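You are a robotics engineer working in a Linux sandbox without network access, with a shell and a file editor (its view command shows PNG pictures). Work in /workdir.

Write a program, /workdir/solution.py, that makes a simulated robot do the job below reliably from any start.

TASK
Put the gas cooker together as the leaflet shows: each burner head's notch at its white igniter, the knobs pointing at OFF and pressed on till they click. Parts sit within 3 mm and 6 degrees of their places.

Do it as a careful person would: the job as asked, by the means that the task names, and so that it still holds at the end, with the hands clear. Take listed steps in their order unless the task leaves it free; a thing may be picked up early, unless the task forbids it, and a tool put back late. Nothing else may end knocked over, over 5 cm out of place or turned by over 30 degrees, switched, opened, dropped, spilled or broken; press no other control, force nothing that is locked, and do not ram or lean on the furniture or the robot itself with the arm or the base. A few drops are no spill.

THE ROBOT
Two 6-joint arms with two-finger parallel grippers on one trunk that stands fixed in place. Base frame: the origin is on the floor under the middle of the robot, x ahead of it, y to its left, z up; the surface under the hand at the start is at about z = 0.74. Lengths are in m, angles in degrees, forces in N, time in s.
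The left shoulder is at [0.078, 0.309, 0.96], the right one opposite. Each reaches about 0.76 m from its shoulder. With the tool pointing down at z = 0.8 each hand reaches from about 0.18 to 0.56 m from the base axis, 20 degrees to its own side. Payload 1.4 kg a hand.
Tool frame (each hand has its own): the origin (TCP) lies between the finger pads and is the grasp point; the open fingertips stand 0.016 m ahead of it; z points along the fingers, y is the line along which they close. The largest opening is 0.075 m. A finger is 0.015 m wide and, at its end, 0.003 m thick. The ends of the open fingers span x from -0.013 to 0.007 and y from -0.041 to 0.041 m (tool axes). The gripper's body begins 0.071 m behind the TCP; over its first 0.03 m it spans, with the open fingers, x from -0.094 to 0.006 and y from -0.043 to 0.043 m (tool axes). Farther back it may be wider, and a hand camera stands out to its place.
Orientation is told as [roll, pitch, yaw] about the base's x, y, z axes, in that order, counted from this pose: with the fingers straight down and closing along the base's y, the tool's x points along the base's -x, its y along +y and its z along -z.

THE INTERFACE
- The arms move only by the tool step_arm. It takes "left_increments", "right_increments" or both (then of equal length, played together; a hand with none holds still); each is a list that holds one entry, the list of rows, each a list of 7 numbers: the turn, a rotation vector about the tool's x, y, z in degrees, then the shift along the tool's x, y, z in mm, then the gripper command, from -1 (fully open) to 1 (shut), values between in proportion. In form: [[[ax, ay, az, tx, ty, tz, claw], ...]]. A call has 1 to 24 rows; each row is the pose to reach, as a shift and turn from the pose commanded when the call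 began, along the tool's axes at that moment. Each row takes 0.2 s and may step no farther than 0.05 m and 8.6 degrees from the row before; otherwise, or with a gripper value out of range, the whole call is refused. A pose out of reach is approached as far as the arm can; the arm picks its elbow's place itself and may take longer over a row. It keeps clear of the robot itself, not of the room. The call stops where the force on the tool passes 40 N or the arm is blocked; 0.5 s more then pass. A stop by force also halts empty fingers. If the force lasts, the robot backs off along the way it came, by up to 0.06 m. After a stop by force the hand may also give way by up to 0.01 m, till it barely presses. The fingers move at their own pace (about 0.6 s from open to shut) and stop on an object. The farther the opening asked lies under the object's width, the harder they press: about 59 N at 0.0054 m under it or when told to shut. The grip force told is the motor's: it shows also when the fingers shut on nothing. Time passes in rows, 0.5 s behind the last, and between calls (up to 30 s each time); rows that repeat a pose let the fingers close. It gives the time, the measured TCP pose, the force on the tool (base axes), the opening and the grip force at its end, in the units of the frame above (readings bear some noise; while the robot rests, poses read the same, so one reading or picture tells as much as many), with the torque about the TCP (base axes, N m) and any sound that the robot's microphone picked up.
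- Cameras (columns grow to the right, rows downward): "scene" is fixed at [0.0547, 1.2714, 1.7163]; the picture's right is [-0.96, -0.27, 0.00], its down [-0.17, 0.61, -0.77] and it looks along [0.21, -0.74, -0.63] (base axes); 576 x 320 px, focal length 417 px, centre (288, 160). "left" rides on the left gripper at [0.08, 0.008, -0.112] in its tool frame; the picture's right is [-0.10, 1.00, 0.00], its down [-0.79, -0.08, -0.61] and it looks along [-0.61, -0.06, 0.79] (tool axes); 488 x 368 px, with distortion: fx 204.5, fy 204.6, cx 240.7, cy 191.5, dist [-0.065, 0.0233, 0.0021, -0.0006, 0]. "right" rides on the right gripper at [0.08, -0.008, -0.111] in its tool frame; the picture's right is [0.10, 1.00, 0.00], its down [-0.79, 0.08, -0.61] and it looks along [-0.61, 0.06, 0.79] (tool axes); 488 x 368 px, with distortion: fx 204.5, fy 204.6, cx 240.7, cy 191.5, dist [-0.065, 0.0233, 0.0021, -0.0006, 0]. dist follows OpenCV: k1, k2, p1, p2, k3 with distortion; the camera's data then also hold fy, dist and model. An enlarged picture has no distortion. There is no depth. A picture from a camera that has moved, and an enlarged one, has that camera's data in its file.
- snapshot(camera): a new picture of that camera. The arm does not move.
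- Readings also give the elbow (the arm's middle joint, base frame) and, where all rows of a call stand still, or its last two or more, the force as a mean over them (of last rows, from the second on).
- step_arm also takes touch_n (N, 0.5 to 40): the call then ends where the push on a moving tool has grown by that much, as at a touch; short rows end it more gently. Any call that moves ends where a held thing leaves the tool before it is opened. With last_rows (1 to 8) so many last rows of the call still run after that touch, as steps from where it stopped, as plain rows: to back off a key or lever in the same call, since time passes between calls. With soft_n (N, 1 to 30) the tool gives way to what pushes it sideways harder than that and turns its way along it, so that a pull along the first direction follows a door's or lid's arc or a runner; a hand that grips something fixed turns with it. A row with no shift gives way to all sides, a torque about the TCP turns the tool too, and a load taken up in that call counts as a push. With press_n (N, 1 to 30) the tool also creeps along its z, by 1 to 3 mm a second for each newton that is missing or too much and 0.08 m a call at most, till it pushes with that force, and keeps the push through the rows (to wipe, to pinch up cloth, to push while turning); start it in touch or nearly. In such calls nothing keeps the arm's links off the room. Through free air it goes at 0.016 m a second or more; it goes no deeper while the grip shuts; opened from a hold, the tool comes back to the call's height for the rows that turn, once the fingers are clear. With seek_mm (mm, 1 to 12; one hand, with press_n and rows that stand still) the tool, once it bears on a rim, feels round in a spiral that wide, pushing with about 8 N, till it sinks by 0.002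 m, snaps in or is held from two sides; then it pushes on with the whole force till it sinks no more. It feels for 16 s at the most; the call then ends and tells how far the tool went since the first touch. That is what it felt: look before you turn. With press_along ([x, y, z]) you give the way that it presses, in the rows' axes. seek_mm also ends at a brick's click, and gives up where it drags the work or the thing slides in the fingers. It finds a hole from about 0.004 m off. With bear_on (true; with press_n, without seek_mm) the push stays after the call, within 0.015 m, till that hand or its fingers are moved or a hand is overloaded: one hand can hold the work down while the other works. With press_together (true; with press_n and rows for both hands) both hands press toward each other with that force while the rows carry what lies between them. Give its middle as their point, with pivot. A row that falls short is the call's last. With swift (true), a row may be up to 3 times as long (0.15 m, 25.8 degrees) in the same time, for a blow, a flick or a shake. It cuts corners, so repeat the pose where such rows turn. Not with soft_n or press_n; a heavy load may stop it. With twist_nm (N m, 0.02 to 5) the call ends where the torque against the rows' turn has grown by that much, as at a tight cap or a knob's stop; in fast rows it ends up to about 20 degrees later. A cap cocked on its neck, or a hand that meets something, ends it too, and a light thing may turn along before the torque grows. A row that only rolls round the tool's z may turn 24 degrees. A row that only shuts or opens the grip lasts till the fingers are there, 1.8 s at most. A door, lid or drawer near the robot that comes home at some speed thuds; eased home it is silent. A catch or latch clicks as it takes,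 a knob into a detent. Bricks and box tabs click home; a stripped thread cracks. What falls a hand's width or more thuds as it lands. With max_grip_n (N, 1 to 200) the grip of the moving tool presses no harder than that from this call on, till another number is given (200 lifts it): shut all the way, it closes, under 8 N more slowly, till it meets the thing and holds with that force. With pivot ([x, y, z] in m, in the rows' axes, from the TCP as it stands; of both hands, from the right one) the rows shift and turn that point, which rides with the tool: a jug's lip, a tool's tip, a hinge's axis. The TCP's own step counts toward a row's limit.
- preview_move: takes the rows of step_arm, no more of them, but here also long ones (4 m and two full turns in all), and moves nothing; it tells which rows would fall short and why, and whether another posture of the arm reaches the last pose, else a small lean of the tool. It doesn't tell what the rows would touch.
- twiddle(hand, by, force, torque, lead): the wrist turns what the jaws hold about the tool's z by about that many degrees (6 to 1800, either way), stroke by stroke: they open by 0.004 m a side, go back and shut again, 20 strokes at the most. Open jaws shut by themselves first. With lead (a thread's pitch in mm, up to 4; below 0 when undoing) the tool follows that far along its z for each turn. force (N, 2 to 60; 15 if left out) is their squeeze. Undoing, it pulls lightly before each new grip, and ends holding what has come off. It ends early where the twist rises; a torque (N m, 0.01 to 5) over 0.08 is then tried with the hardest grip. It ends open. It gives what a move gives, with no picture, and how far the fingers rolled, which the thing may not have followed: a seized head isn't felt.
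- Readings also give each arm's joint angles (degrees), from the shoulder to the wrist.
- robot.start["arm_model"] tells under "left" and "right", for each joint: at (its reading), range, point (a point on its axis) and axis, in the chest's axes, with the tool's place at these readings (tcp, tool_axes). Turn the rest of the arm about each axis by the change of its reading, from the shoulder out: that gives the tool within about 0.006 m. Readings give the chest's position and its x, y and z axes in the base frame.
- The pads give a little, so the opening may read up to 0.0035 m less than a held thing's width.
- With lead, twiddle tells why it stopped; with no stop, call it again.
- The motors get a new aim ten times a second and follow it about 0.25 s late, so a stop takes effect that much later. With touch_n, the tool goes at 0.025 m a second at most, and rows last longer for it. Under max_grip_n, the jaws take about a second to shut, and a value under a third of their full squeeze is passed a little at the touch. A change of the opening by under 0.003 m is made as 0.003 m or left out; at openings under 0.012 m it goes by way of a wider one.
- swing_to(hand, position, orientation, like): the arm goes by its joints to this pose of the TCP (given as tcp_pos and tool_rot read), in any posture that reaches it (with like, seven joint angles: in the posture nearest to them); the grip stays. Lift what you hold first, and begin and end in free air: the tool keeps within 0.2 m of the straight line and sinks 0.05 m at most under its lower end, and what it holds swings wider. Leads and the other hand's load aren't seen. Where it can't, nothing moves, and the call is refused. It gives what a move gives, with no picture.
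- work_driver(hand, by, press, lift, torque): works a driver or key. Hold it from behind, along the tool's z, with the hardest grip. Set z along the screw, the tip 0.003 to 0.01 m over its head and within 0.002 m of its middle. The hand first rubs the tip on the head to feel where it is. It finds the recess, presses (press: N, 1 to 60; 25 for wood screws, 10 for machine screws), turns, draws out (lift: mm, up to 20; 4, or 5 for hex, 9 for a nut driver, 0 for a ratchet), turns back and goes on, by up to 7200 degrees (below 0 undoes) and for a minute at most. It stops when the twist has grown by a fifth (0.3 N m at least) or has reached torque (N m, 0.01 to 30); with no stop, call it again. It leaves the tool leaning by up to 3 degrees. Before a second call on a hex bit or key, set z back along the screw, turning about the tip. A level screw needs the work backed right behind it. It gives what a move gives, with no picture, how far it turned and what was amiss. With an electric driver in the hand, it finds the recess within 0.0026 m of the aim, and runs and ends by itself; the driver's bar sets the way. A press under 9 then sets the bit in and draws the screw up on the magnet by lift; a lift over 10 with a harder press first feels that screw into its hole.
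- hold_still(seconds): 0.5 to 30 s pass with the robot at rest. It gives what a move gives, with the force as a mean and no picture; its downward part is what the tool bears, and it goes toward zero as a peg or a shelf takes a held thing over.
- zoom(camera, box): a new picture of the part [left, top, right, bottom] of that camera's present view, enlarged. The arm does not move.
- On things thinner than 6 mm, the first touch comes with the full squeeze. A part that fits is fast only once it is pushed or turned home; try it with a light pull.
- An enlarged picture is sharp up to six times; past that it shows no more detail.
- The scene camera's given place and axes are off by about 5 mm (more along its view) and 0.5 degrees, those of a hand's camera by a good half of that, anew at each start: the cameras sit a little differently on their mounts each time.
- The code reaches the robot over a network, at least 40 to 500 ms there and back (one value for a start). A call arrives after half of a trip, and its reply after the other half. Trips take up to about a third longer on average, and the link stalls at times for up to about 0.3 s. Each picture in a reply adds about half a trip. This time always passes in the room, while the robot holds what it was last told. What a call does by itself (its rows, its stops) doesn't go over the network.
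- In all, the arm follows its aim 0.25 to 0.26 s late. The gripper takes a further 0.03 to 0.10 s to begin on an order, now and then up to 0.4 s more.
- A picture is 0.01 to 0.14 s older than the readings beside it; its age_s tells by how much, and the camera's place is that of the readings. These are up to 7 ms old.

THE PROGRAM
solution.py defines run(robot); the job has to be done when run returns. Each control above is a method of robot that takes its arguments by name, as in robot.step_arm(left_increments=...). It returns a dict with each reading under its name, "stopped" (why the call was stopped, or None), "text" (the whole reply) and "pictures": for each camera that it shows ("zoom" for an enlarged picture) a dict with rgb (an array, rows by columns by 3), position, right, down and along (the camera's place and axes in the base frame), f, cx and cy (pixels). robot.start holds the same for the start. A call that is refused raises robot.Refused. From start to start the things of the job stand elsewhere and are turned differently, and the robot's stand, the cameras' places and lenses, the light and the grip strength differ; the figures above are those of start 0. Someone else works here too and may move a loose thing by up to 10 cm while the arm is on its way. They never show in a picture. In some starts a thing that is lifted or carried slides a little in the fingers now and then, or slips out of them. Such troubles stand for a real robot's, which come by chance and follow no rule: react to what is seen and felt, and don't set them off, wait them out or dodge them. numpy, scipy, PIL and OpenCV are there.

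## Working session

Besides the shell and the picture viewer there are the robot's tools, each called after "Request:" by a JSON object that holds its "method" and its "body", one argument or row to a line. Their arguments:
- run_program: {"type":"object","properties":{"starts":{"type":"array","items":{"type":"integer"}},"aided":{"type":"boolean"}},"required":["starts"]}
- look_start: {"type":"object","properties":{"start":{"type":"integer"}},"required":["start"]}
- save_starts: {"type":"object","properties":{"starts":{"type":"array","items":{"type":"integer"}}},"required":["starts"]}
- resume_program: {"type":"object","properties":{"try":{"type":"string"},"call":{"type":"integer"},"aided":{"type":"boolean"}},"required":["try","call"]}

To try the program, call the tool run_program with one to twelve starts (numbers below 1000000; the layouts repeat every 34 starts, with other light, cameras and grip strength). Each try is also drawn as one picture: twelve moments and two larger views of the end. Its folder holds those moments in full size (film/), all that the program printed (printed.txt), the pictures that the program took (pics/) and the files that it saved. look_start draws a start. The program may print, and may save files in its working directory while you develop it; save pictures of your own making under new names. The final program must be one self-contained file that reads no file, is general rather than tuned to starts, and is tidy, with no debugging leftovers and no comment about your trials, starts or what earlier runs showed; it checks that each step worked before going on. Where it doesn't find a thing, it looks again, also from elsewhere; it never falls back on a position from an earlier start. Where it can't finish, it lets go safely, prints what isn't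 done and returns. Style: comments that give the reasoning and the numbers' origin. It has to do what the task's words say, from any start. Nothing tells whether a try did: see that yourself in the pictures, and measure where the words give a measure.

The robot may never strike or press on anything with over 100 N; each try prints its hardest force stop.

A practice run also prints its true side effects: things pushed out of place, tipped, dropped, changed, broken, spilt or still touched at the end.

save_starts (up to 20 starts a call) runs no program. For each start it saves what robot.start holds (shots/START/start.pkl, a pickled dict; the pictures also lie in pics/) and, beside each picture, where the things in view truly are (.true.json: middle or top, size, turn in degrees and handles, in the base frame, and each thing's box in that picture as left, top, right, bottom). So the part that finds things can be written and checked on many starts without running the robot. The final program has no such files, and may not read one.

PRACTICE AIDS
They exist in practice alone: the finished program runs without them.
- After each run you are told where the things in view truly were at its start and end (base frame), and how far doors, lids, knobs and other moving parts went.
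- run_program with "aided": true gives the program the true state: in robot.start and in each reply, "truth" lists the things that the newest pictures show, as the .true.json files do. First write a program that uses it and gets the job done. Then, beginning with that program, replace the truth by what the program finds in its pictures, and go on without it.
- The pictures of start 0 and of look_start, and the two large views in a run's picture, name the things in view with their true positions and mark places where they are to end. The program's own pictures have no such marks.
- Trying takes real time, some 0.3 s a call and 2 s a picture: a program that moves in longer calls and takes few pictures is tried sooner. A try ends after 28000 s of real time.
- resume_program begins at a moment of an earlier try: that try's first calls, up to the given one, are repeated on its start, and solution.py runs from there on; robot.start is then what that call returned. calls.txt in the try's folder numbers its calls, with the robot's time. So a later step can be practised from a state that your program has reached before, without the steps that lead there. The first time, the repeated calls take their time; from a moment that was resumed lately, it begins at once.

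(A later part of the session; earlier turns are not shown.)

```bash
cd /workdir; cat src/d_*.py src/e_*.py src/f_*.py
```

```text
# ---------------------------------------------------------------- the arms

# The chain of robot.start["arm_model"]: azimuth, shoulder, elbow, wrist pitch, yaw and roll.
UPPER, FORE, BEND = 0.264, math.hypot(0.06, 0.245), math.atan2(0.06, 0.245)
WRIST, TOOL = 0.0741, np.array([0.044, 0, 0.1663])
LOW = np.array([-110, -84, 22, -86, -86, -116]) * DEG   # the joints' ranges, less about 2 degrees
HIGH = np.array([110, 114, 170, 86, 86, 116]) * DEG
FRICTION = np.array([0.17, 0.8, 0.55, 0.45, 0.55, 0.4]) * DEG   # how far each joint trails its command
PLAY = 0.14 * DEG                                       # the azimuth's gear play, to each side
OPEN = 0.075
FLIP = np.diag([-1.0, 1, -1])                           # the tool's axes at roll = pitch = yaw = 0


def forward(q):
    """The tool's pose, from the foot of the arm."""
    a, b, c = q[1], q[1] + q[2], q[1] + q[2] + q[3]
    out = 0.02 + UPPER * math.sin(a) + FORE * math.sin(b - BEND) + WRIST * math.sin(c)
    up = UPPER * math.cos(a) + FORE * math.cos(b - BEND) + WRIST * math.cos(c)
    R = turn_z(q[0]) @ turn_y(c) @ turn_x(q[4]) @ turn_z(q[5])
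    return pose(R, np.array([out * math.cos(q[0]), out * math.sin(q[0]), up]) + R @ TOOL)


def backward(T):
    """The joint angles for a tool pose, elbow up; None if the arm is too short."""
    x, y, z = T[:3, 3] - T[:3, :3] @ TOOL
    azimuth = math.atan2(y, x)
    R = turn_z(-azimuth) @ T[:3, :3]
    pitch = math.atan2(R[0, 2], R[2, 2]) % (2 * math.pi)
    out, up = math.hypot(x, y) - 0.02 - WRIST * math.sin(pitch), z - WRIST * math.cos(pitch)
    cosine = (out * out + up * up - UPPER ** 2 - FORE ** 2) / (2 * UPPER * FORE)
    if abs(cosine) > 1:
        return None
    bend = math.acos(cosine)
    shoulder = math.atan2(out, up) - math.atan2(FORE * math.sin(bend), UPPER + FORE * cosine)
    return np.array([azimuth, shoulder, bend + BEND, pitch - shoulder - bend - BEND,
                     -math.asin(max(-1.0, min(1.0, R[1, 2]))), math.atan2(R[1, 0], R[1, 1])])


class Arm:
    """One arm with its camera.  `q` are the joints as read; `tool` is where the hand really is."""

    def __init__(self, robot, name, error):
        self.robot, self.name = robot, name
        self.foot = np.array([0.06, 0.3 if name == "left" else -0.3, 0.96])
        self.error = error                              # six joint offsets and a shift of the foot
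        # A joint's command less its reading is friction times its direction, plus its sag under a load.
        self.lag = np.column_stack([FRICTION, 0 * FRICTION])
        self.lag_doubt = np.array([np.diag([0.3 * f, 0.3 * f]) ** 2 for f in FRICTION])
        self.q, self.play, self.opening = None, 0.0, OPEN
        self.snaps = 0                                  # how many snaps were heard while this arm moved
        self.note(robot.start)
        self.aim = None                                 # the joints last commanded, where known
        self.lens = View(robot.start["pictures"][name])
        self.mount = inverse(self.tool) @ self.lens.told    # the camera in the tool's frame
        self.load = None                                # the part in the fingers
        self.shunned = []                               # tool poses at which the present part has gone wrong

    def note(self, reply):
        j, side = np.array(reply[self.name + "_joint angles"]) * DEG, np.sign(-self.foot[1])
        q = np.array([side * j[0], j[1], j[3], j[4], side * (j[5] - 90 * DEG), side * j[6]])
        if self.q is not None:                          # the arm trails the motor by the play
            self.play = np.clip(self.play - (q[0] - self.q[0]), -PLAY, PLAY)
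        self.q, self.width, self.reply = q, reply[self.name + "_width"], reply
        self.snaps += bool(re.search("heard:.*(snap|click)", reply.get("text", "")))

    def tool_at(self, q, play=0.0):
        q = q + self.error[:6]
        q[0] += play
        return shifted(forward(q), self.foot + self.error[6:])

    @property
    def tool(self):
        return self.tool_at(self.q, self.play)

    @property
    def eye(self):
        return self.tool @ self.mount

    def joints(self, T, margin=0.0):
        """The readings that put the tool at T; None if out of reach."""
        q = backward(shifted(T, -self.foot - self.error[6:]))
        if q is not None:
            q -= self.error[:6]
            if (q > LOW + margin).all() and (q < HIGH - margin).all():
                return q
        return None

    def line(self, start, end):
        """Joint angles along the straight way between two tool poses."""
        way = between(start, end)
        count = 1 + int(np.linalg.norm(way[:3]) / 0.015)
        if self.joints(end) is None:
            raise Trouble("out of reach")
        return [self.joints_near(start @ from_vector(way * k / count)) for k in range(1, count + 1)]

    def joints_near(self, T):
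        """Joints for T; where that is out of reach, for a pose that leans out more and lies nearer."""
        out = (T[:3, 3] - self.foot) * (1, 1, 0)
        out /= np.linalg.norm(out)
        for k in range(25):
            q = self.joints(pose(turn(np.cross(out, UP) * k * 2 * DEG) @ T[:3, :3], T[:3, 3] - k * 2 * MM * out))
            if q is not None:
                return q
        raise Trouble("out of reach")

    def load_to(self, place):
        """The tool's pose that brings the load to `place`; at the end of the reach it may tilt by 3 degrees."""
        across = np.cross(place[:3, 3] - self.foot, UP)
        for tilt in np.arange(0, 3.1, 0.5) * DEG:
            T = pose(turn(tilt * across / np.linalg.norm(across)) @ place[:3, :3], place[:3, 3]) @ inverse(self.load.held)
            if self.joints(T) is not None:
                return T
        raise Trouble("out of reach")

    def order(self, control, **arguments):
        """Call a control that moves the arm; it has to run to its end."""
        self.aim = None
        try:
            self.note(control(**arguments))
        except self.robot.Refused as refusal:
            raise Trouble(f"a move was refused: {refusal}") from None
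        if self.reply["stopped"] or "out of reach" in self.reply["text"]:
            raise Trouble(f"a move ended early: {self.reply['stopped'] or 'out of reach'}")

    def swing(self, q):
        """An absolute move; it also makes the commanded pose known again."""
        T = shifted(forward(q), self.foot)
        R = T[:3, :3] @ FLIP
        angles = math.atan2(R[2, 1], R[2, 2]), -math.asin(R[2, 0]), math.atan2(R[1, 0], R[0, 0])
        self.order(self.robot.swing_to, hand=self.name, position=T[:3, 3].tolist(),
                   orientation=[a / DEG for a in angles], like=list(self.reply[self.name + "_joint angles"]))
        self.aim = q

    def rows(self, start, poses):
        """The argument of step_arm that leads from one commanded pose through others."""
        ways, claw = [between(start, T) for T in poses], 1 - 2 * self.opening / OPEN
        return {self.name + "_increments": [[[*(w[3:] / DEG).tolist(), *(w[:3] / MM).tolist(), claw] for w in ways]]}

    def commanded(self):
        if self.aim is None:
            self.swing(self.q)
        return forward(self.aim)

    def may_go(self, *poses):
        """Ask the robot whether it would let the tool go through these poses."""
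        start, postures = self.commanded(), [self.joints(T) for T in poses]
        if any(q is None for q in postures):
            return False
        return "short" not in self.robot.preview_move(**self.rows(start, map(forward, postures)))["text"]

    def send(self, aims, **options):
        """Command joint angles, one set a row."""
        poses = [self.commanded()]
        for q in aims:                                  # split what exceeds a row's 50 mm and 8.6 degrees
            last = poses[-1]
            way = between(last, forward(q))
            count = 1 + int(max(np.linalg.norm(way[:3]) / 0.048, np.linalg.norm(way[3:]) / (8.3 * DEG)))
            poses += [last @ from_vector(way * k / count) for k in range(1, count + 1)]
        for first in range(1, len(poses), 24):
            self.order(self.robot.step_arm, **self.rows(poses[first - 1], poses[first:first + 24]), **options)
        self.aim = aims[-1]

    def follow(self, path, speed=0.15, free=True):
        """Move through joint angles, each joint commanded ahead by its friction and its play.

        In `free` air the arm has to arrive, and its lag there refines the friction figures."""
        self.commanded()
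        here = self.q + [self.play, 0, 0, 0, 0, 0]
        path = np.array([here, *path])
        ways = [between(forward(a), forward(b)) for a, b in zip(path, path[1:])]
        # Turning the hand by a radian counts like 0.25 m of travel.
        ends = np.cumsum([0] + [max(np.linalg.norm(w[:3]), 0.25 * np.linalg.norm(w[3:]), 1e-6) for w in ways])
        count = math.ceil(ends[-1] / (0.2 * speed))
        if count > 2:                                   # start and stop at half speed
            marks = np.r_[0, np.arange(0.5, count), count] / count
        else:
            marks = np.arange(count + 1) / count
        steps = np.column_stack([np.interp(marks * ends[-1], ends, column) for column in path.T])
        moves = np.diff(steps, axis=0)
        moving = np.abs(moves).sum(0) > 0.05 * DEG      # less is below what a joint can do
        aims = steps[1:] + np.sign(moves) * moving * self.lag[:, 0] + self.lag[:, 1]
        aims[:, 0] += np.sign(moves[:, 0]) * PLAY if moving[0] else -self.play
        self.send(aims)
        self.lag_doubt[:, 1, 1] += ends[-1] * (0.5 * FRICTION) ** 2
        if free:
            lag = self.aim - self.q
            if np.abs(lag).max() > 4 * DEG:
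                self.aim = None
                raise Trouble("the arm fell short")
            last = moves[-2:].sum(0)
            for j in np.flatnonzero((np.abs(last) > 0.5 * DEG) & (last * moves[-1] > 0)):
                rate, doubt = np.array([np.sign(last[j]), 1]), self.lag_doubt[j]
                gain = doubt @ rate / (rate @ doubt @ rate + (0.25 * DEG) ** 2)
                self.lag[j] += gain * (lag[j] - rate @ self.lag[j])
                doubt -= np.outer(gain, rate @ doubt)

    def hold(self, part):
        """Note a new load, or None; the joints' sag changes with it."""
        self.load = part
        self.lag[:, 1] = 0
        self.lag_doubt[:, 0, 1] = self.lag_doubt[:, 1, 0] = 0
        self.lag_doubt[:, 1, 1] = (FRICTION * (0.5 if part else 0.3)) ** 2

    def move(self, *poses, speed=0.08, free=True):
        """Go in straight lines through the tool poses."""
        self.follow([q for a, b in zip((self.tool, *poses), poses) for q in self.line(a, b)], speed, free)

    def press(self, force):
        """Push straight down with this force for three seconds."""
        self.commanded()
        self.send([self.aim] * 15, press_n=force, press_along=(-self.tool[2, :3]).tolist())
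        self.aim = None

    def set_fingers(self, opening):
        """Open or shut on the spot."""
        self.commanded()
        self.opening = opening
        self.send([self.aim] * 2)

    def picture(self, points=None, margin=0.0):
        """A picture from the hand: all of it, or enlarged round world points."""
        box = None
        if points is not None:
            points = carried(inverse(self.eye), points)
            pixels, size = self.lens.project(points), self.lens.size
            pad = margin / np.linalg.norm(points, axis=1).min() * self.lens.focal[0]
            low, high = np.maximum(pixels.min(0) - pad, 0), np.minimum(pixels.max(0) + pad, size)
            half = size / 2 * max(1 / 6, *((high - low) / size))    # sharp up to six times
            middle = np.clip((low + high) / 2, half, size - half)
            if half[0] < 0.4 * size[0]:
                box = [*(middle - half).tolist(), *(middle + half).tolist()]
        reply = self.robot.zoom(camera=self.name, box=box) if box else self.robot.snapshot(camera=self.name)
        return View(reply["pictures"]["zoom" if box else self.name])


# ---------------------------------------------------------------- the parts

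HEADINGS = 36                                           # grasps are tried every 10 degrees
ANY = range(HEADINGS)
TURNS = [flat(0, 0, 0, step * 2 * math.pi / HEADINGS) for step in ANY]
OFF_NOTCH = [k for k in ANY if 4 <= k % 18 <= 14]       # no finger within 40 degrees of a head's notch
ARMS = range(0, HEADINGS, HEADINGS // 4)                # along the arms of a pan support


class Grasp:
    """The tool's pose in the part's frame, and the way the fingers come off it.

    back: that way, in the part's frame; None for straight up in the room;
    span, opening: the fingers' width on the part and on the way to it;
    steps: the headings at which it can be used;
    swing: how the part moves, in its own frame, as the fingers shut on it."""

    def __init__(self, place, back, cost, span, opening, steps=ANY, swing=np.eye(4)):
        self.place, self.back, self.cost, self.steps, self.swing = place, back, cost, steps, swing
        self.span, self.opening = span, opening

    def turned(self, step):
        Z = TURNS[step]
        return Grasp(Z @ self.place, Z[:3, :3] @ self.back, self.cost, self.span, self.opening,
                     swing=Z @ self.swing @ Z.T)

    def tool(self, part_place, off=0.0):
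        return shifted(part_place @ self.place, off * (UP if self.back is None else part_place[:3, :3] @ self.back))


def pinch(lean):
    """The tool's pose with upright pads whose deepest point is at the origin."""
    R = hand_down(0, lean * DEG)
    pad = R @ (0.25 + 4.5 * np.clip(lean / 30, -1, 1), 0, 16)       # a little inside the fingertip's lower corner
    lowest = min((R @ (x, 0, z))[2] for x, z, _ in FINGER[:2])
    return pose(R, np.array([-pad[0], 0, -lowest]) * MM)


def side_grasps(depth, span, opening, steps=ANY, along=0, cost=0.0, leans=(-25, -12, 0, 12, 24, 34, 42, 48)):
    """The pads upright, the fingertips reaching down to `depth` (mm over the part's foot).

    Leaning about the closing line leaves the part level; leaning out adds to the arm's reach, and
    leaning in keeps the camera off the robot's platform."""
    return [Grasp(shifted(pinch(lean), np.array([along, 0, depth]) * MM), UP, cost + 0.3 * (lean / 30) ** 2,
                  span * MM, opening * MM, steps) for lean in leans]


def wall_grasps(slope=41.5, radius=60.3, depth=7):
    """The tray's wall between the pads, the fingers sloping as it does."""
    grasps = []
    sloped = hand_down(0, slope * DEG)
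    for roll in (-90, 90):
        for lean in (-12, 0, 12):
            R = sloped @ turn_z(roll * DEG) @ turn_y(-lean * DEG)
            tip = np.array([-radius, 0, depth + abs(lean) / 12]) * MM
            grasps.append(Grasp(pose(R, tip - R @ (0, 0, TIP[2])), -sloped[:, 2], abs(lean) / 60, 4 * MM, 13 * MM))
    return grasps


def post_grasps():
    """For a pan support at the end of the reach: its nearest post, also askew, so that it swings round."""
    grasps = []
    for skew in (0, -13, 13, -26, 26, -37, 37):
        for g in side_grasps(45, 3, 22, ARMS, -68, 0.3 + abs(skew) / 20, (44, 50, 55, 60)):
            g.swing = flat(-73 * MM, 0, 0, skew * DEG) @ flat(73 * MM, 0, 0)
            grasps.append(g)
    return grasps


class Kind:
    """What holds for all parts of one sort; lengths are given in mm.

    folds: how many turns about its axis look alike, 0 for a round part;
    seated: the height of its foot over the top sheet when it is home, `yaw` its turn there;
    entry, hover: how far above that it begins to go on, and is clear of everything at its seat;
    rim: how high over its foot the fingers can span it, however it lies; 0 where it is too wide."""

    def __init__(self, name, shape, radius, height, folds, seated, entry, hover, grasps, rim=0, yaw=0, slack=1.4):
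        self.name, self.shape, self.folds, self.grasps, self.yaw = name, shape, folds, grasps, yaw * DEG
        self.radius, self.height, self.seated, self.entry, self.hover, self.rim, self.slack = (
            v * MM for v in (radius, height, seated, entry, hover, rim, slack))
        self.members = [(shape, np.eye(4))]
        self.turns = range(0, HEADINGS, HEADINGS // folds if folds else 1)
        ring = [turn_z(a) @ (self.radius, 0, 0) for a in np.arange(0, 360, 20) * DEG]
        self.points = np.array([p * k + z * UP for p in ring for k, z in ((1, 0), (0.5, 0), (1, self.height))])

    def way_off(self, grasp):
        """How far back from the grasp the fingertips are 6 mm over the part's top."""
        if grasp.back is None:
            return self.radius + 12 * MM
        return (self.height + 6 * MM - carried(grasp.place, TIP)[2]) / grasp.back[2]

    def lying(self, R):
        """The part's pose when it lies over the origin, turned by R."""
        return pose(R, -np.r_[R[:2, 2] * self.height / 2, (self.points @ R[2]).min()])

    def attitudes(self):
        """How it may lie after a fall, in steps that an outline's fit can bridge; the wide parts only lean."""
        step, most = (22.5 * DEG, math.pi) if self.rim else (10 * DEG, 50 * DEG)
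        return [self.lying(turn_z(a) @ turn_y(tilt)) for tilt in np.arange(0, most + step / 2, step)
                for a in np.arange(0, 2 * math.pi, 2 * math.pi / max(1, round(2 * math.pi * math.sin(tilt) / step)))]


TRAY = Kind("tray", tray_shape(), 68, 14, 0, 0, 6, 45, wall_grasps())
LARGE_HEAD = Kind("large head", head_shape(29, 19.15, 5.27, 14.6), 29, 26, 1, 7.7, 12.5, 38,
                  side_grasps(13, 57, 72, OFF_NOTCH), rim=19.5)
SMALL_HEAD = Kind("small head", head_shape(23, 14.15, 4.2, 10.6), 23, 26, 1, 7.7, 12.5, 38,
                  side_grasps(13, 45, 60, OFF_NOTCH), rim=19.5)
RING = Kind("flame ring", ring_shape(), 29, 15, 0, 27.7, 6, 30, side_grasps(6, 57, 72), rim=10.5)
LARGE_CAP = Kind("large cap", cap_shape(29.5), 29.5, 14, 0, 37.6, 5, 30, side_grasps(4, 57.5, 72), rim=8)
SMALL_CAP = Kind("small cap", cap_shape(23.5), 23.5, 14, 0, 28.5, 5, 30, side_grasps(4, 45.5, 60), rim=8)
SUPPORT = Kind("pan support", support_shape(), 78, 59, 4, 0, 14, 60,
               side_grasps(45, 3, 22, ARMS, -54) + side_grasps(45, 3, 22, ARMS, 54) + post_grasps(), yaw=45)
KNOB = Kind("knob", knob_shape(), 18, 21, 1, 3, 11.5, 35,
            side_grasps(10.5, 11, 25, (9, 27)) + side_grasps(3, 33.5, 48, cost=0.5), rim=4.5, slack=0.9)

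# The leaflet's steps in their order; within a step the order is free.
STEPS = ([(TRAY, LARGE), (TRAY, SMALL)], [(LARGE_HEAD, LARGE), (SMALL_HEAD, SMALL)], [(RING, LARGE)],
         [(LARGE_CAP, LARGE), (SMALL_CAP, SMALL)], [(SUPPORT, LARGE), (SUPPORT, SMALL)],
         [(KNOB, SPINDLES[0]), (KNOB, SPINDLES[1])])
WANTED = [kind for step in STEPS for kind, _ in step]
KINDS = list(dict.fromkeys(WANTED))


class Part:
    def __init__(self, kind, place):
        self.kind = kind
        self.place = place                              # in the room, while it lies loose
        self.home = self.seat = None                    # in the cooker's frame, once it is on: as meant, as seen
        self.held = None                                # in the tool's frame, while it is carried
        self.grasp = None


# ---------------------------------------------------------------- what is where

COOKER = cooker_shape()
CORNERS = [(x * HALF_X * MM, y * HALF_Y * MM, 0) for x in (-1, 1) for y in (-1, 1)]


def fixed_shapes():
    """The table, and the robot's platform, mast and shoulders with the margin that the arms keep from them."""
    table, body = Shape(), Shape()
    table.box((-500, -1500, 0), (1500, 1500, TABLE / MM))
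    body.box((-200, -444, 798), (163, 444, 868))
    body.box((-200, -80, 868), (60, 80, 1600))
    for y in (-300, 300):
        body.box((0, y - 50, 868), (130, y + 50, 1010))
    return table, body


TABLE_TOP, BODY = fixed_shapes()
LEAFLET = Shape()                                       # room left for the leaflet that leans behind the cooker
LEAFLET.solid([(x, y, z) for y in (-290, 290) for x, z in ((160, -62), (450, -62), (290, 220), (450, 220))])


class World:
    """The things, and a Kalman filter for both arms' errors and the cooker's x, y and yaw."""

    def __init__(self, robot):
        self.state = np.zeros(21)
        arm_doubt = [*np.array([1, 2, 2.5, 3, 1, 1.5]) * DEG, 3 * MM, 3 * MM, 3 * MM]
        self.covariance = np.diag(np.array(2 * arm_doubt + [0, 0, 0]) ** 2)
        self.arms = Arm(robot, "left", self.state[:9]), Arm(robot, "right", self.state[9:18])
        self.cooker_known = False
        self.parts, self.last_seen = [], None
        self.shaken = False                             # whether something may have hit the parts that are on
        self.ground = None                              # lines round the part of the table that is known to be there
        self.sides, self.walls = [0.0, 0.0], None
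        for arm in self.arms:
            self.widen([arm.foot, *carried(arm.tool, hand_points(OPEN))])

    def widen(self, points):
        """A wall may stand beside the table: the hands go at most 9 cm beyond what is known to be there."""
        y = np.array(points)[:, 1]
        self.sides = [min(self.sides[0], y.min() - 0.09), max(self.sides[1], y.max() + 0.09)]
        self.walls = Shape()
        for side, far in zip(self.sides, (-3000, 3000)):
            self.walls.box((-3000, side / MM, 0), (3000, far, 3000))

    @property
    def cooker(self):
        return flat(self.state[18], self.state[19], HOB, self.state[20])

    def put_cooker(self, T):
        """Start the cooker's place anew."""
        self.state[18:] = *T[:2, 3], yaw_of(T)
        self.covariance[18:], self.covariance[:, 18:] = 0, 0
        self.covariance[18:, 18:] = np.diag([0.1, 0.1, 0.3]) ** 2
        self.cooker_known = True
        self.widen(carried(T, CORNERS))

    def other(self, arm):
        return self.arms[arm is self.arms[0]]

    def parking(self, arm):
        """The tool's pose high up at the arm's own side, out of the other arm's way."""
        y = np.clip(math.copysign(0.4, arm.foot[1]), self.sides[0] + 0.1, self.sides[1] - 0.1)
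        azimuth = math.asin((y - arm.foot[1]) / 0.25)
        return pose(hand_down(azimuth), (arm.foot[0] + 0.25 * math.cos(azimuth), y, HIGH_UP))

    def nearest_arm(self, point):
        return min(self.arms, key=lambda arm: np.linalg.norm(point - arm.foot))

    def over_cooker(self, points, margin=0.0):
        return (np.abs(carried(inverse(self.cooker), points)[..., :2]) - margin < (HALF_X * MM, HALF_Y * MM)).all(-1)

    def loose(self):
        return [p for p in self.parts if p.seat is None and p.held is None]

    def where(self, part):
        return part.place if part.seat is None else self.cooker @ part.seat

    def lose(self, part):
        """Forget a part that is not where it was; it has to be looked for anew."""
        self.parts.remove(part)
        self.last_seen = part.place[:3, 3]
        self.shaken |= self.over_cooker(self.last_seen, part.kind.radius)

    def note_ground(self):
        """Wherever things stand, and between them, there is table."""
        points = np.vstack([carried(self.cooker, CORNERS)] + [carried(p.place, p.kind.points) for p in self.parts])
        self.ground = ConvexHull(points[:, :2]).equations
        self.widen(points)

    def assembly(self, but=None):
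        """The cooker with the parts that are on it."""
        return [(COOKER, np.eye(4))] + [(p.kind.shape, p.seat) for p in self.parts if p.seat is not None and p is not but]

    def things(self, but=()):
        found = [(p.kind.shape, self.where(p)) for p in self.parts if p.held is None and p not in but]
        return found + [(COOKER, self.cooker)] * self.cooker_known

    def obstacles(self, but=()):
        found = self.things(but) + [(BODY, np.eye(4)), (self.walls, np.eye(4))]
        if self.cooker_known:
            found.append((LEAFLET, pose(position=self.cooker[:3, 3])))
        return [(shape, inverse(T)) for shape, T in found]

    def blockers(self, arm, things=()):
        """What may hide edges from this hand's camera."""
        back, tool = inverse(arm.eye), inverse(arm.mount)
        found = [(hand_shape(arm.width), tool, 1.5 * MM)] + [(shape, back @ T, 2 * MM) for shape, T in things]
        found.append((BODY, back, 0.0))
        if arm.load:
            found.append((arm.load.kind.shape, tool @ arm.load.held, 1.5 * MM))
        return found

    def learn(self, arm, seen, level=None):
        """Correct the arm's errors by a sighting of the cooker, or of a part that lies at `level`."""
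        covariance = 4 * seen.covariance                # neighbouring edge points err alike
        if level is not None:
            covariance += np.diag([0.05, 0.05, 0, 0, 0, 0.5]) ** 2

        def miss():
            return between(arm.eye, (self.cooker if level is None else level) @ inverse(seen.place))

        residual, rate = miss(), np.zeros((6, len(self.state)))
        for i in range(len(self.state)):
            self.state[i] += 1e-5
            rate[:, i] = (residual - miss()) * 1e5
            self.state[i] -= 1e-5
        R, p = seen.place[:3, :3], seen.place[:3, 3]
        spread = np.block([[R, np.cross(p, R.T).T], [0 * R, R]])
        # The joints' sag, which the filter leaves out, amounts to about 1 mm and 0.35 degrees.
        noise = spread @ covariance @ spread.T + np.diag([MM] * 3 + [0.35 * DEG] * 3) ** 2
        total = rate @ self.covariance @ rate.T + noise
        if residual @ np.linalg.solve(total, residual) > 50:
            return False
        gain = self.covariance @ rate.T @ np.linalg.inv(total)
        self.state += gain @ residual
        self.covariance -= gain @ rate @ self.covariance
        return True

    def doubt(self, arm):
        """How far the camera's direction may still be off."""
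        first = 9 * self.arms.index(arm)
        pitch = self.covariance[first + 1:first + 4, first + 1:first + 4].sum()
        return math.sqrt(pitch + self.covariance[first + 4, first + 4] + (0.5 * DEG) ** 2)


def clearance(points, obstacles):
    """The least distance of each set of points (the last two axes) from the obstacles."""
    every = points.reshape(-1, 3)
    gaps = np.full(len(every), 1.0)
    for shape, back in obstacles:
        gaps = np.minimum(gaps, shape.gaps(carried(back, every)))
    return gaps.reshape(points.shape[:-1]).min(-1)
```

```bash
cd /workdir; cat src/g_*.py src/h_*.py
```

```text
# ---------------------------------------------------------------- choosing hand, grasp and way

class Plan:
    """Take the part with this arm and grasp to `seat` on the cooker, to `spot` on the table, or else set it right."""

    def __init__(self, cost, arm=None, grasp=None, seat=None, spot=None):
        self.cost, self.arm, self.grasp, self.seat, self.spot = cost, arm, grasp, seat, spot


def strain(q):
    """What a posture costs: little in mid range, about 1 where a joint nears its end."""
    _, _, elbow, pitch, yaw, roll = q / DEG
    return (max(0, (52 - elbow) / 14) ** 2 + 0.5 * max(0, (abs(pitch) - 72) / 12) ** 2
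            + (yaw / 70) ** 2 + 0.5 * (roll / 100) ** 4)


def reach_costs(world, arm, part, options, rise=0.0):
    """What it costs to bring the hand to the part, for each (grasp, pose of the part) at one place.

    The cost is infinite where the arm does not reach, the hand does not fit, or it cannot `rise` from there."""
    costs, ways = np.full(len(options), np.inf), {}
    for i, (grasp, place) in enumerate(options):
        way = grasp.tool(place), grasp.tool(place, 0.03)
        postures = [arm.joints(way[0], 2 * DEG)]
        if postures[0] is not None:
            postures += [arm.joints(T, 2 * DEG) for T in (way[1], raised(way[0], rise))]
        if all(q is not None for q in postures):
            ways[i] = way
            costs[i] = grasp.cost + max(map(strain, postures)) + sum(
                3 for T in arm.shunned if (np.abs(between(T, way[0])) < [0.02] * 3 + [13 * DEG] * 3).all())
    if not ways:
        return costs
    body = carried(place, part.kind.points)
    middle, tools = body.mean(0), np.array(list(ways.values()))
    # Where the part itself lies in the room left for the leaflet, the leaflet is not on that side.
    near = [(shape, back) for shape, back in world.obstacles(but=[part])
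            if (0.03 if shape is LEAFLET else -1) < shape.gaps(carried(back, [middle]))[0] < 0.3]
    hand = hand_points(grasp.opening)
    points = np.einsum("nwij,pj->nwpi", tools[..., :3, :3], hand) + tools[..., None, :3, 3]
    over_table = (points[..., 2] - TABLE + 0.012 * (hand[:, 2] > -0.02)).min((1, 2))
    points[..., 2] = np.maximum(points[..., 2], body[:, 2].min() + 0.012)   # tips may brush what it lies on
    gaps = np.minimum(clearance(points, near).min(1), over_table)
    extra = np.where(gaps < 2.5 * MM, np.inf, 2 * np.maximum(0, 1.5 - gaps / (8 * MM)) ** 2)
    eyes = (tools @ arm.mount[:, 3]).mean(1)[:, None, :3]
    sight = clearance(middle + (eyes - middle) * np.linspace(0.3, 1, 20)[:, None], near)
    extra += 1.5 * np.clip(1 - sight / 0.015, 0, 1.5) ** 2          # something may hide the part from the camera
    parked = np.linalg.norm(tools[:, 0, :2, 3] - world.parking(world.other(arm))[:2, 3], axis=1)
    costs[list(ways)] += extra + np.maximum(0, (0.27 - parked) / 0.07) ** 2
    return costs


def grasp_costs(world, arm, part, place, turns=(0,), rise=0.0, taking=False):
    """The cost of each heading and grasp of the part at `place`."""
    costs = np.full((HEADINGS, len(part.kind.grasps)), np.inf)
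    if np.linalg.norm(place[:3, 3] - arm.foot) < 0.85:
        for v, grasp in enumerate(part.kind.grasps):
            steps = list({(k + t) % HEADINGS for k in grasp.steps for t in turns})
            swing = grasp.swing if taking else np.eye(4)
            costs[steps, v] = reach_costs(world, arm, part, [(grasp, place @ TURNS[k] @ swing) for k in steps], rise)
    return costs


def free_spots(world, part, movers, fitters):
    """Some free places on the table that lie well for an arm that has the part and one that can put it on."""
    spots = grid(0.7, 0.02) + (0.4, 0.15, TABLE)
    spots = spots[(spots[:, :2] @ world.ground[:, :2].T + world.ground[:, 2]).max(1) < -part.kind.radius]
    room = np.full(len(spots), 0.05)
    for shape, back in world.obstacles(but=[part]):
        if shape is not BODY:
            room = np.minimum(room, shape.gaps(carried(back, spots + 8 * MM * UP)) - part.kind.radius)
    for other in world.parts:
        if other is not part and other.seat is None:
            distance = np.linalg.norm(spots - other.place[:3, 3], axis=1)
            room = np.minimum(room, distance - other.kind.radius - part.kind.radius)

    def stretch(arms):                                  # an arm works best 0.3 to 0.42 m from its foot
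        return np.min([np.maximum(0, np.abs(np.linalg.norm((spots - a.foot)[:, :2], axis=1) - 0.36) - 0.06)
                       for a in arms], axis=0)

    score = (stretch(movers) + stretch(fitters) + 2 * np.maximum(0, 0.28 - spots[:, 0]) - 2 * room
             + 0.1 * np.linalg.norm(spots - part.place[:3, 3], axis=1))
    score[room < 12 * MM] = np.inf
    chosen = []
    while len(chosen) < 6 and np.isfinite(score.min()):
        chosen.append(spots[np.argmin(score)])
        score[np.linalg.norm(spots - chosen[-1], axis=1) < 0.05] = np.inf
    return chosen


def landing(world, arm, part, grasp, spots):
    """Cost and pose of the part when it is set down on one of the spots, as upright as the hand can turn it."""
    kind, best = part.kind, (np.inf, None)
    for tilt in sorted(np.arange(-96, 97, 6), key=abs) if kind.rim else [0]:
        lying = kind.lying(turn(tilt * DEG * grasp.place[:3, 1]))
        cost = abs(tilt) / 12 + 2 * (tilt != 0)
        if cost < best[0] and tilt_of(lying @ grasp.place) > 115 * DEG:
            for spot in spots:
                places = [pose(position=spot) @ Z @ lying for Z in TURNS]
                costs = cost + reach_costs(world, arm, part, [(grasp, place) for place in places])
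                best = min(best, (costs.min(), places[np.argmin(costs)]), key=lambda option: option[0])
    return best


def righting_plan(world, part):
    """Span a tumbled part across its level diameter, so that leaning the hand the other way turns it back.

    The table lets the hand lean by about 100 degrees in all; what lies upside down may need two goes."""
    kind, place = part.kind, part.place
    middle = carried(place, kind.rim * UP)
    depth = min(6 * MM, middle[2] - carried(place, kind.points)[:, 2].min() - 2.5 * MM)
    span, opening = kind.grasps[-1].span, min(OPEN, kind.grasps[-1].opening + 6 * MM)
    best = Plan(np.inf)
    for arm in world.arms:
        spots = free_spots(world, part, [arm], [arm])[:3]
        for lean in range(-42, 55, 8):
            for side in (-1, 1):                        # the camera on one side of the part's axis or the other
                grasps = []
                for Z in TURNS:
                    T = inverse(place) @ shifted(Z @ pinch(lean), middle - depth * UP)
                    if abs(T[2, 1]) < math.sin(11 * DEG) and side * Z[:3, 0] @ place[:3, 2] >= 0:
                        grasps.append(Grasp(T, None, 0.3 * (lean / 30) ** 2 + 30 * T[2, 1] ** 2, span, opening))
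                costs = reach_costs(world, arm, part, [(grasp, place) for grasp in grasps])
                if costs.min(initial=np.inf) < best.cost:
                    grasp = grasps[np.argmin(costs)]
                    cost = costs.min() + landing(world, arm, part, grasp, spots)[0] - grasp.cost
                    best = min(best, Plan(cost, arm, grasp), key=lambda plan: plan.cost)
    return best


def clearing_plan(world, part):
    """Take a part that lies on the cooker, or leans on something, to a free place on the table."""
    best = Plan(np.inf)
    for arm in world.arms:
        spots = free_spots(world, part, [arm], [arm])[:3]
        costs = grasp_costs(world, arm, part, part.place, taking=True)
        for v, step in enumerate(costs.argmin(0)):
            if costs[step, v] < best.cost:
                grasp = part.kind.grasps[v].turned(step)
                cost = costs[step, v] + landing(world, arm, part, grasp, spots)[0] - grasp.cost
                best = min(best, Plan(cost, arm, grasp), key=lambda plan: plan.cost)
    return best


def make_plan(world, part, seat):
    """The cheapest way to bring the part to its seat, if need be by way of the table."""
    kind = part.kind
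    if kind.rim and tilt_of(part.place) > 10 * DEG:
        return righting_plan(world, part)
    if seat is None:
        return clearing_plan(world, part)
    take, give, best = {}, {}, Plan(np.inf)
    for arm in world.arms:
        take[arm] = grasp_costs(world, arm, part, part.place, taking=True)
        costs = grasp_costs(world, arm, part, world.cooker @ seat, kind.turns, kind.entry + 0.01)
        give[arm] = np.array([np.roll(costs, -t, 0) for t in kind.turns])
        total = take[arm] + give[arm]
        t, step, v = np.unravel_index(np.argmin(total), total.shape)
        if total[t, step, v] < best.cost:
            best = Plan(total[t, step, v], arm, kind.grasps[v].turned(step), seat=seat @ TURNS[kind.turns[t]])
    detour = 2.0                                        # what putting it down on the way costs
    least_take, least_give = (min(costs.min() for costs in table.values()) for table in (take, give))
    if best.cost <= least_take + detour + least_give:
        return best
    movers = [arm for arm in world.arms if np.isfinite(take[arm].min())]
    fitters = [arm for arm in world.arms if give[arm].min() < least_give + 0.5]
    for spot in free_spots(world, part, movers, fitters):
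        there = {arm: grasp_costs(world, arm, part, pose(position=spot), ANY) for arm in {*movers, *fitters}}
        for yaw in ANY:
            onward = min((np.roll(there[arm], -yaw, 0) + give[arm]).min() for arm in fitters)
            for arm in movers:
                total = take[arm] + np.roll(there[arm], -yaw, 0) + onward + detour
                step, v = np.unravel_index(np.argmin(total), total.shape)
                if total[step, v] < best.cost:
                    best = Plan(total[step, v], arm, kind.grasps[v].turned(step), spot=pose(position=spot) @ TURNS[yaw])
    return best


def find_way(world, arm, goal):
    """Joint angles from here to the goal: up, across as low as is safe, and down."""
    start = arm.tool
    points = hand_points(max(arm.width, arm.opening))
    if arm.load:
        points = np.vstack([points, carried(arm.load.held, arm.load.kind.points)])
    end, safe = arm.joints_near(goal), 18 * MM

    def gap(postures, obstacle):
        return clearance(np.array([carried(arm.tool_at(q), points) for q in postures]), [obstacle]).min()

    def climb(T, height):
        return [arm.joints_near(raised(T, z)) for z in np.arange(height - T[2, 3], 1e-4, -0.02)[::-1]]

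    # The room left for walls and leaflet is generous: a way may go as far into it as its ends do.
    obstacles = world.obstacles() + [(TABLE_TOP, np.eye(4))]
    allowed = [max(0, safe - gap([arm.q, end], o)) if o[0] in (world.walls, LEAFLET) else 0 for o in obstacles]
    ways = []
    for height in np.arange(min(start[2, 3], goal[2, 3]), 1.03, 0.015):
        up, down = [arm.q] + climb(start, height), climb(goal, height)[::-1] + [end]
        count = 2 + int(np.abs(down[0] - up[-1]).max() / (2.5 * DEG))
        across = list(np.linspace(up[-1], down[0], count))
        ways.append((min(gap(across, o) + a for o, a in zip(obstacles, allowed)), up[1:] + across[1:] + down[1:]))
        if ways[-1][0] > safe - MM:
            break
    least, way = max(ways, key=lambda w: w[0])
    if least < 3 * MM:
        raise Trouble("no clear way")
    return way


def rest(world, arm):
    T = world.parking(arm)
    if np.linalg.norm(arm.tool[:3, 3] - T[:3, 3]) > 0.04:
        arm.follow(find_way(world, arm, T), 0.25)


def travel(world, arm, goal):
    rest(world, world.other(arm))
    arm.follow(find_way(world, arm, goal), 0.15 if arm.load else 0.25)


# ---------------------------------------------------------------- looking

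GOOD = 0.45             # share of an outline that has to lie on edges; a wrong match gets about 0.3


def levelled(T):
    return flat(*T[:3, 3], yaw_of(T))


class Eyes:
    """Finds things.  Poses come back in the room as the looking arm reckons it, so that its own
    errors drop out of the short move that follows."""

    def __init__(self, robot, world):
        self.robot, self.world = robot, world

    def face(self, arm, target, height=HIGH_UP, swivel=0.0):
        """Bring the target into the part of the picture that the fingers leave free."""
        out, options = target - arm.foot, []
        for aside in np.arange(-40, 41, 10) * DEG:
            heading = math.atan2(out[1], out[0]) + aside
            across = turn_z(heading)[:, 1]
            for lean in np.arange(-16, 60, 4) * DEG:
                R = hand_down(heading + swivel, lean)
                sight, eye = R @ turn_y(-16 * DEG) @ UP, R @ arm.mount[:3, 3]
                distance = (target[2] - height - eye[2]) / sight[2]
                T = pose(R, target - (out @ across) * across - distance * sight - eye)
                q, askew = arm.joints(T, 2 * DEG), abs(out @ across) / distance
                if q is not None and askew < 0.7:
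                    options.append((strain(q) + (lean + 0.2) ** 2 + 2 * askew ** 2, T))
        obstacles = self.world.obstacles()
        for _, T in sorted(options, key=lambda option: option[0]):
            if clearance(carried(T, hand_points(OPEN)), obstacles) > 0.02:
                arm.opening = OPEN
                return travel(self.world, arm, T)
        raise Trouble("no place to look from")

    def set_mount(self, arm):
        """The fingers' outlines tell where the camera really sits; it is given to 3 mm and 0.3 degrees."""
        fingers, told = [(finger_edges(arm.width), np.eye(4))], inverse(arm.mount)
        views = [arm.picture()]
        for side in (-1, 1):
            views.append(arm.picture(carried(arm.tool, [(0, side * arm.width / 2, z) for z in (-0.02, 0.016)]), 0.012))
        doubt = [3 * MM] * 3 + [0.3 * DEG] * 3
        rough = fit(views[:1], fingers, told, told, doubt, (), (12, 10, 8, 6, 4, 3, 2, 2))
        seen = fit(views, fingers, rough.place, told, doubt)
        if seen.quality > 0.6:
            arm.mount = inverse(seen.place)
        return seen.quality > 0.6

    # ------------------------------------------------------------ the cooker

    def scan_for_cooker(self, view, eye, middle, tilt, blockers=()):
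        members = self.world.assembly()
        seen = search([view], members, inverse(eye) @ flat(*middle[:2], HOB), [0.05, 0.05, 0.01, tilt, tilt, 0.1],
                      blockers, 0.25, np.arange(0, 360, 5) * DEG, 10)
        other_way = search([view], members, seen.place @ flat(0, 0, 0, math.pi),
                           [0.02, 0.02, 0.01, tilt, tilt, 0.05], blockers, 0.03)
        return max(seen, other_way, key=lambda s: s.quality)

    def find_cooker(self):
        """The scene camera hints where to look; a hand's camera has to confirm it."""
        world = self.world
        scene = View(self.robot.snapshot(camera="scene")["pictures"]["scene"])
        hint = scene.told @ self.scan_for_cooker(scene, scene.told, (0.5, 0.05), 1 * DEG).place
        for target in [hint[:3, 3]] + [np.array([x, y, HOB]) for x in (0.5, 0.4, 0.62) for y in (0.2, 0, -0.2, 0.4)]:
            arm = world.nearest_arm(target)
            try:
                self.face(arm, target)
            except Trouble:
                continue
            seen = self.scan_for_cooker(arm.picture(), arm.eye, target, 4 * DEG, world.blockers(arm))
            if seen.quality > GOOD:
                world.put_cooker(arm.eye @ seen.place)
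                world.learn(arm, seen)
                return
        raise Stuck("the cooker is not to be seen")

    def see_cooker(self, arm, close_ups=(), but=None):
        """The cooker's pose, told by its own edges and those of the parts that are on it."""
        world = self.world
        views = [arm.picture(), *close_ups]
        prior, angle = inverse(arm.eye) @ world.cooker, world.doubt(arm)
        shift = 2 * MM + angle * np.linalg.norm(prior[:3, 3])
        doubt = [shift] * 3 + [angle] * 3
        loose = [(p.kind.shape, world.where(p)) for p in world.parts if p.held is None and (p.seat is None or p is but)]
        blockers, members = world.blockers(arm, loose), world.assembly(but)
        seen = search(views[:1], members, prior, doubt, blockers, 2.5 * shift, (0, -1.5 * angle, 1.5 * angle), 3)
        if seen.quality < GOOD:
            moved = search(views[:1], members, prior, doubt, blockers, 0.11, np.arange(-30, 31, 3) * DEG, 6)
            if moved.quality > GOOD:
                seen = moved
                if np.linalg.norm(between(prior, seen.place)[:3]) > 4 * shift:
                    world.put_cooker(arm.eye @ seen.place)
            elif seen.quality < 0.35:                   # a grazing view shows less, but it is where it was
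                raise Trouble("the cooker is not seen clearly")
        if close_ups:
            seen = fit(views, members, seen.place, seen.place, doubt, blockers)
        world.learn(arm, seen)
        return arm.eye @ seen.place

    # ------------------------------------------------------------ the parts

    def missing(self):
        return [kind for kind in KINDS if sum(p.kind is kind for p in self.world.parts) < WANTED.count(kind)]

    def look_for_new(self, arm, points, margin=0.0):
        """A picture round the points; once all parts were found, without the edges of the known things."""
        world, angle = self.world, self.world.doubt(arm)
        view = arm.picture(points, margin)
        if world.ground is not None:
            groups = [(world.assembly(), world.cooker)] + [(p.kind.members, p.place) for p in world.loose()]
            sightings = [search([view], members, inverse(arm.eye) @ T, [5 * MM] * 3 + [angle] * 3,
                                world.blockers(arm), 0.01) for members, T in groups]
            for (members, _), seen in zip(groups, sightings):
                if seen.quality > 0.3:
                    view.strike(members, seen.place)
        return view

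    def candidates(self, arm, target, least):
        """Places round the target where the outline of a missing part seems to lie, the likeliest first.

        At first the parts stand on the table; one that has fallen may lie anyhow, also on the cooker.
        Each place comes with the poses that match best there."""
        world, fallen = self.world, self.world.ground is not None
        view = self.look_for_new(arm, target + grid(0.12, 0.06))
        back, slack, found = inverse(arm.eye), 3 + fallen, []
        for kind in self.missing():
            attitudes = kind.attitudes() if fallen else [np.eye(4)]
            for level in (TABLE, HOB + 0.003, HOB + 0.025) if fallen else (TABLE,):
                middle = np.r_[target[:2], level]
                T = back @ pose(position=middle)
                shifts = grid(0.22, slack * np.linalg.norm(T[:3, 3]) / view.focal[0])
                shifts = shifts[view.inside(view.project(carried(T, shifts)))
                                & (world.over_cooker(middle + shifts) == (level > TABLE))]
                for p in () if fallen else world.parts:
                    distance = np.linalg.norm((middle + shifts - p.place[:3, 3])[:, :2], axis=1)
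                    shifts = shifts[distance > 0.8 * (p.kind.radius + kind.radius)]
                if not len(shifts):
                    continue
                outlines = [view.outline([(kind.shape, lying)], T, (), 3 + 60 * kind.radius) for lying in attitudes]
                scores = np.array([view.scores(rows[rows[:, 7] == 0], T, shifts, slack) for rows in outlines])
                while scores.max() > least:
                    score, best = scores.max(), shifts[scores.max(0).argmax()]
                    close = np.linalg.norm(shifts - best, axis=1) < kind.radius
                    ranks = np.argsort(-scores[:, close].max(1))[:6 * fallen]
                    poses = [shifted(attitudes[k], middle + shifts[close][scores[k, close].argmax()]) for k in ranks]
                    found.append((score, kind, middle + best, poses))
                    scores[:, close] = 0
        return sorted(found, key=lambda c: -c[0])

    def identify(self, arm, guess, where, poses):
        """Look closely at a candidate and add the part that it proves to be."""
        world, angle, back = self.world, self.world.doubt(arm), inverse(arm.eye)
        view = self.look_for_new(arm, where + guess.points, 0.025)
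        blockers = world.blockers(arm, world.things())
        trials = [(kind, pose(position=where), [0.01, 0.01, 3 * MM, angle, angle, 0.1], 3)
                  for kind in KINDS if 0.6 < kind.radius / guess.radius < 1.7]
        trials += [(guess, T, [8 * MM] * 3 + [10 * DEG] * 3, 1) for T in poses]
        sightings = [(kind, locate(view, kind, back @ T, doubt, blockers, 0.018, False, tries))
                     for kind, T, doubt, tries in trials]
        # A plain outline also fits a richer one, so the length of what matches decides.
        kind, seen = max(sightings, key=lambda s: s[1].length * (s[1].quality - 0.5))
        if seen.quality > 0.63 and kind in self.missing():
            part = Part(kind, arm.eye @ seen.place)
            self.settle(arm, part, seen)
            world.parts.append(part)
            world.widen(carried(part.place, kind.points))

    def survey(self, near):
        """Look over the table and the cooker, beginning `near` a point, till no part is missing."""
        world = self.world
        targets = [np.array([x, y, TABLE]) for x in (0.28, 0.48, 0.68) for y in (-0.25, 0.03, 0.31, 0.59)]
        if world.ground is None:
            targets.sort(key=lambda t: np.linalg.norm(t - near) + world.over_cooker(t))
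        else:
            targets = sorted([near, *targets], key=lambda t: np.linalg.norm((t - near)[:2]))
            targets = [np.array([*t[:2], HOB if world.over_cooker(t) else TABLE]) for t in targets]
        for swivel, shift, least in ((0, 0, 0.13), (0.4, (0.07, 0.1, 0), 0.08), (-0.4, (-0.07, -0.1, 0), 0.08)):
            for target in targets:
                arm, tried = world.nearest_arm(target + shift), []
                try:
                    self.face(arm, target + shift, swivel=swivel)
                except Trouble:
                    continue
                known = len(world.parts)
                for _, kind, where, poses in self.candidates(arm, target + shift, least):
                    taken = [(p.place[:3, 3], 0.8 * (p.kind.radius + kind.radius)) for p in world.parts[known:]]
                    taken += [(at, 0.02) for other, at in tried if 0.6 < kind.radius / other.radius < 1.7]
                    if len(tried) < 10 and kind in self.missing() and all(
                            np.linalg.norm(where - at) > room for at, room in taken):
                        tried.append((kind, where))
                        self.identify(arm, kind, where, poses)
                if not self.missing():
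                    return
        raise Stuck("these parts are not to be seen: " + ", ".join(kind.name for kind in self.missing()))

    def settle(self, arm, part, seen):
        """Note a loose part's place.  One that lies flat on the table also corrects the arm's errors."""
        T = arm.eye @ seen.place
        part.place = T
        if tilt_of(T) < 5 * DEG and abs(T[2, 3] - TABLE) < 0.012:
            self.world.learn(arm, seen, flat(*T[:2, 3], TABLE, yaw_of(T)))
            T = levelled(arm.eye @ seen.place)
            part.place = flat(*T[:2, 3], TABLE, yaw_of(T))
        return T

    def see_part(self, arm, part, reach):
        """The pose of a loose part that lies within `reach` of where it is expected; else None."""
        world, kind, angle = self.world, part.kind, self.world.doubt(arm)
        view = arm.picture(carried(part.place, kind.points), reach)
        standing = part.place[2, 3] == TABLE
        doubt = [reach, reach, 2.5 * MM, angle, angle, 0.1] if standing else [6 * MM] * 3 + [4 * DEG] * 3
        seen = locate(view, kind, inverse(arm.eye) @ part.place, doubt,
                      world.blockers(arm, world.things(but=[part])), reach)
        if seen.quality < 0.5 or (standing and seen.key_missed):
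            return None
        return self.settle(arm, part, seen)

    def see_load(self, arm):
        """Measure how the part sits in the fingers; gives the picture."""
        world, part = self.world, arm.load
        view = arm.picture(carried(arm.tool @ part.held, part.kind.points), 0.012)
        posts = [thing for thing in world.things() if thing[0] is SUPPORT.shape]
        seen = locate(view, part.kind, inverse(arm.mount) @ part.held, [3 * MM] * 3 + [5 * DEG] * 3,
                      world.blockers(arm, posts)[:-1], 0.008)
        if seen.quality < GOOD:
            raise Trouble(f"the {part.kind.name} is not seen in the fingers")
        part.held = arm.mount @ seen.place
        return view

    def see_seated(self, arm, part):
        """Where a part that should be on its seat is, in the cooker's frame; None if it is not near there."""
        world, kind = self.world, part.kind
        view = arm.picture(carried(world.where(part), kind.points), 0.012)
        cooker = inverse(arm.eye) @ self.see_cooker(arm, [view], but=part)
        others = [(shape, cooker @ T, -0.3 * MM) for shape, T in world.assembly(but=part)]
        seen = locate(view, kind, cooker @ part.seat, [3 * MM, 3 * MM, 4 * MM] + [7 * DEG] * 3,
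                      world.blockers(arm) + others, 0.008)
        if seen.quality < GOOD or (kind.folds and seen.keyed < 0.3):
            return None
        # Distance is told by size alone, to some 3 mm; within that the part is taken to be at its seat's height.
        found = inverse(cooker) @ seen.place
        sight = cooker[:3, :3].T @ seen.place[:3, 3] / np.linalg.norm(seen.place[:3, 3])
        return shifted(found, sight * np.clip((kind.seated - found[2, 3]) / sight[2], -3 * MM, 3 * MM))
```

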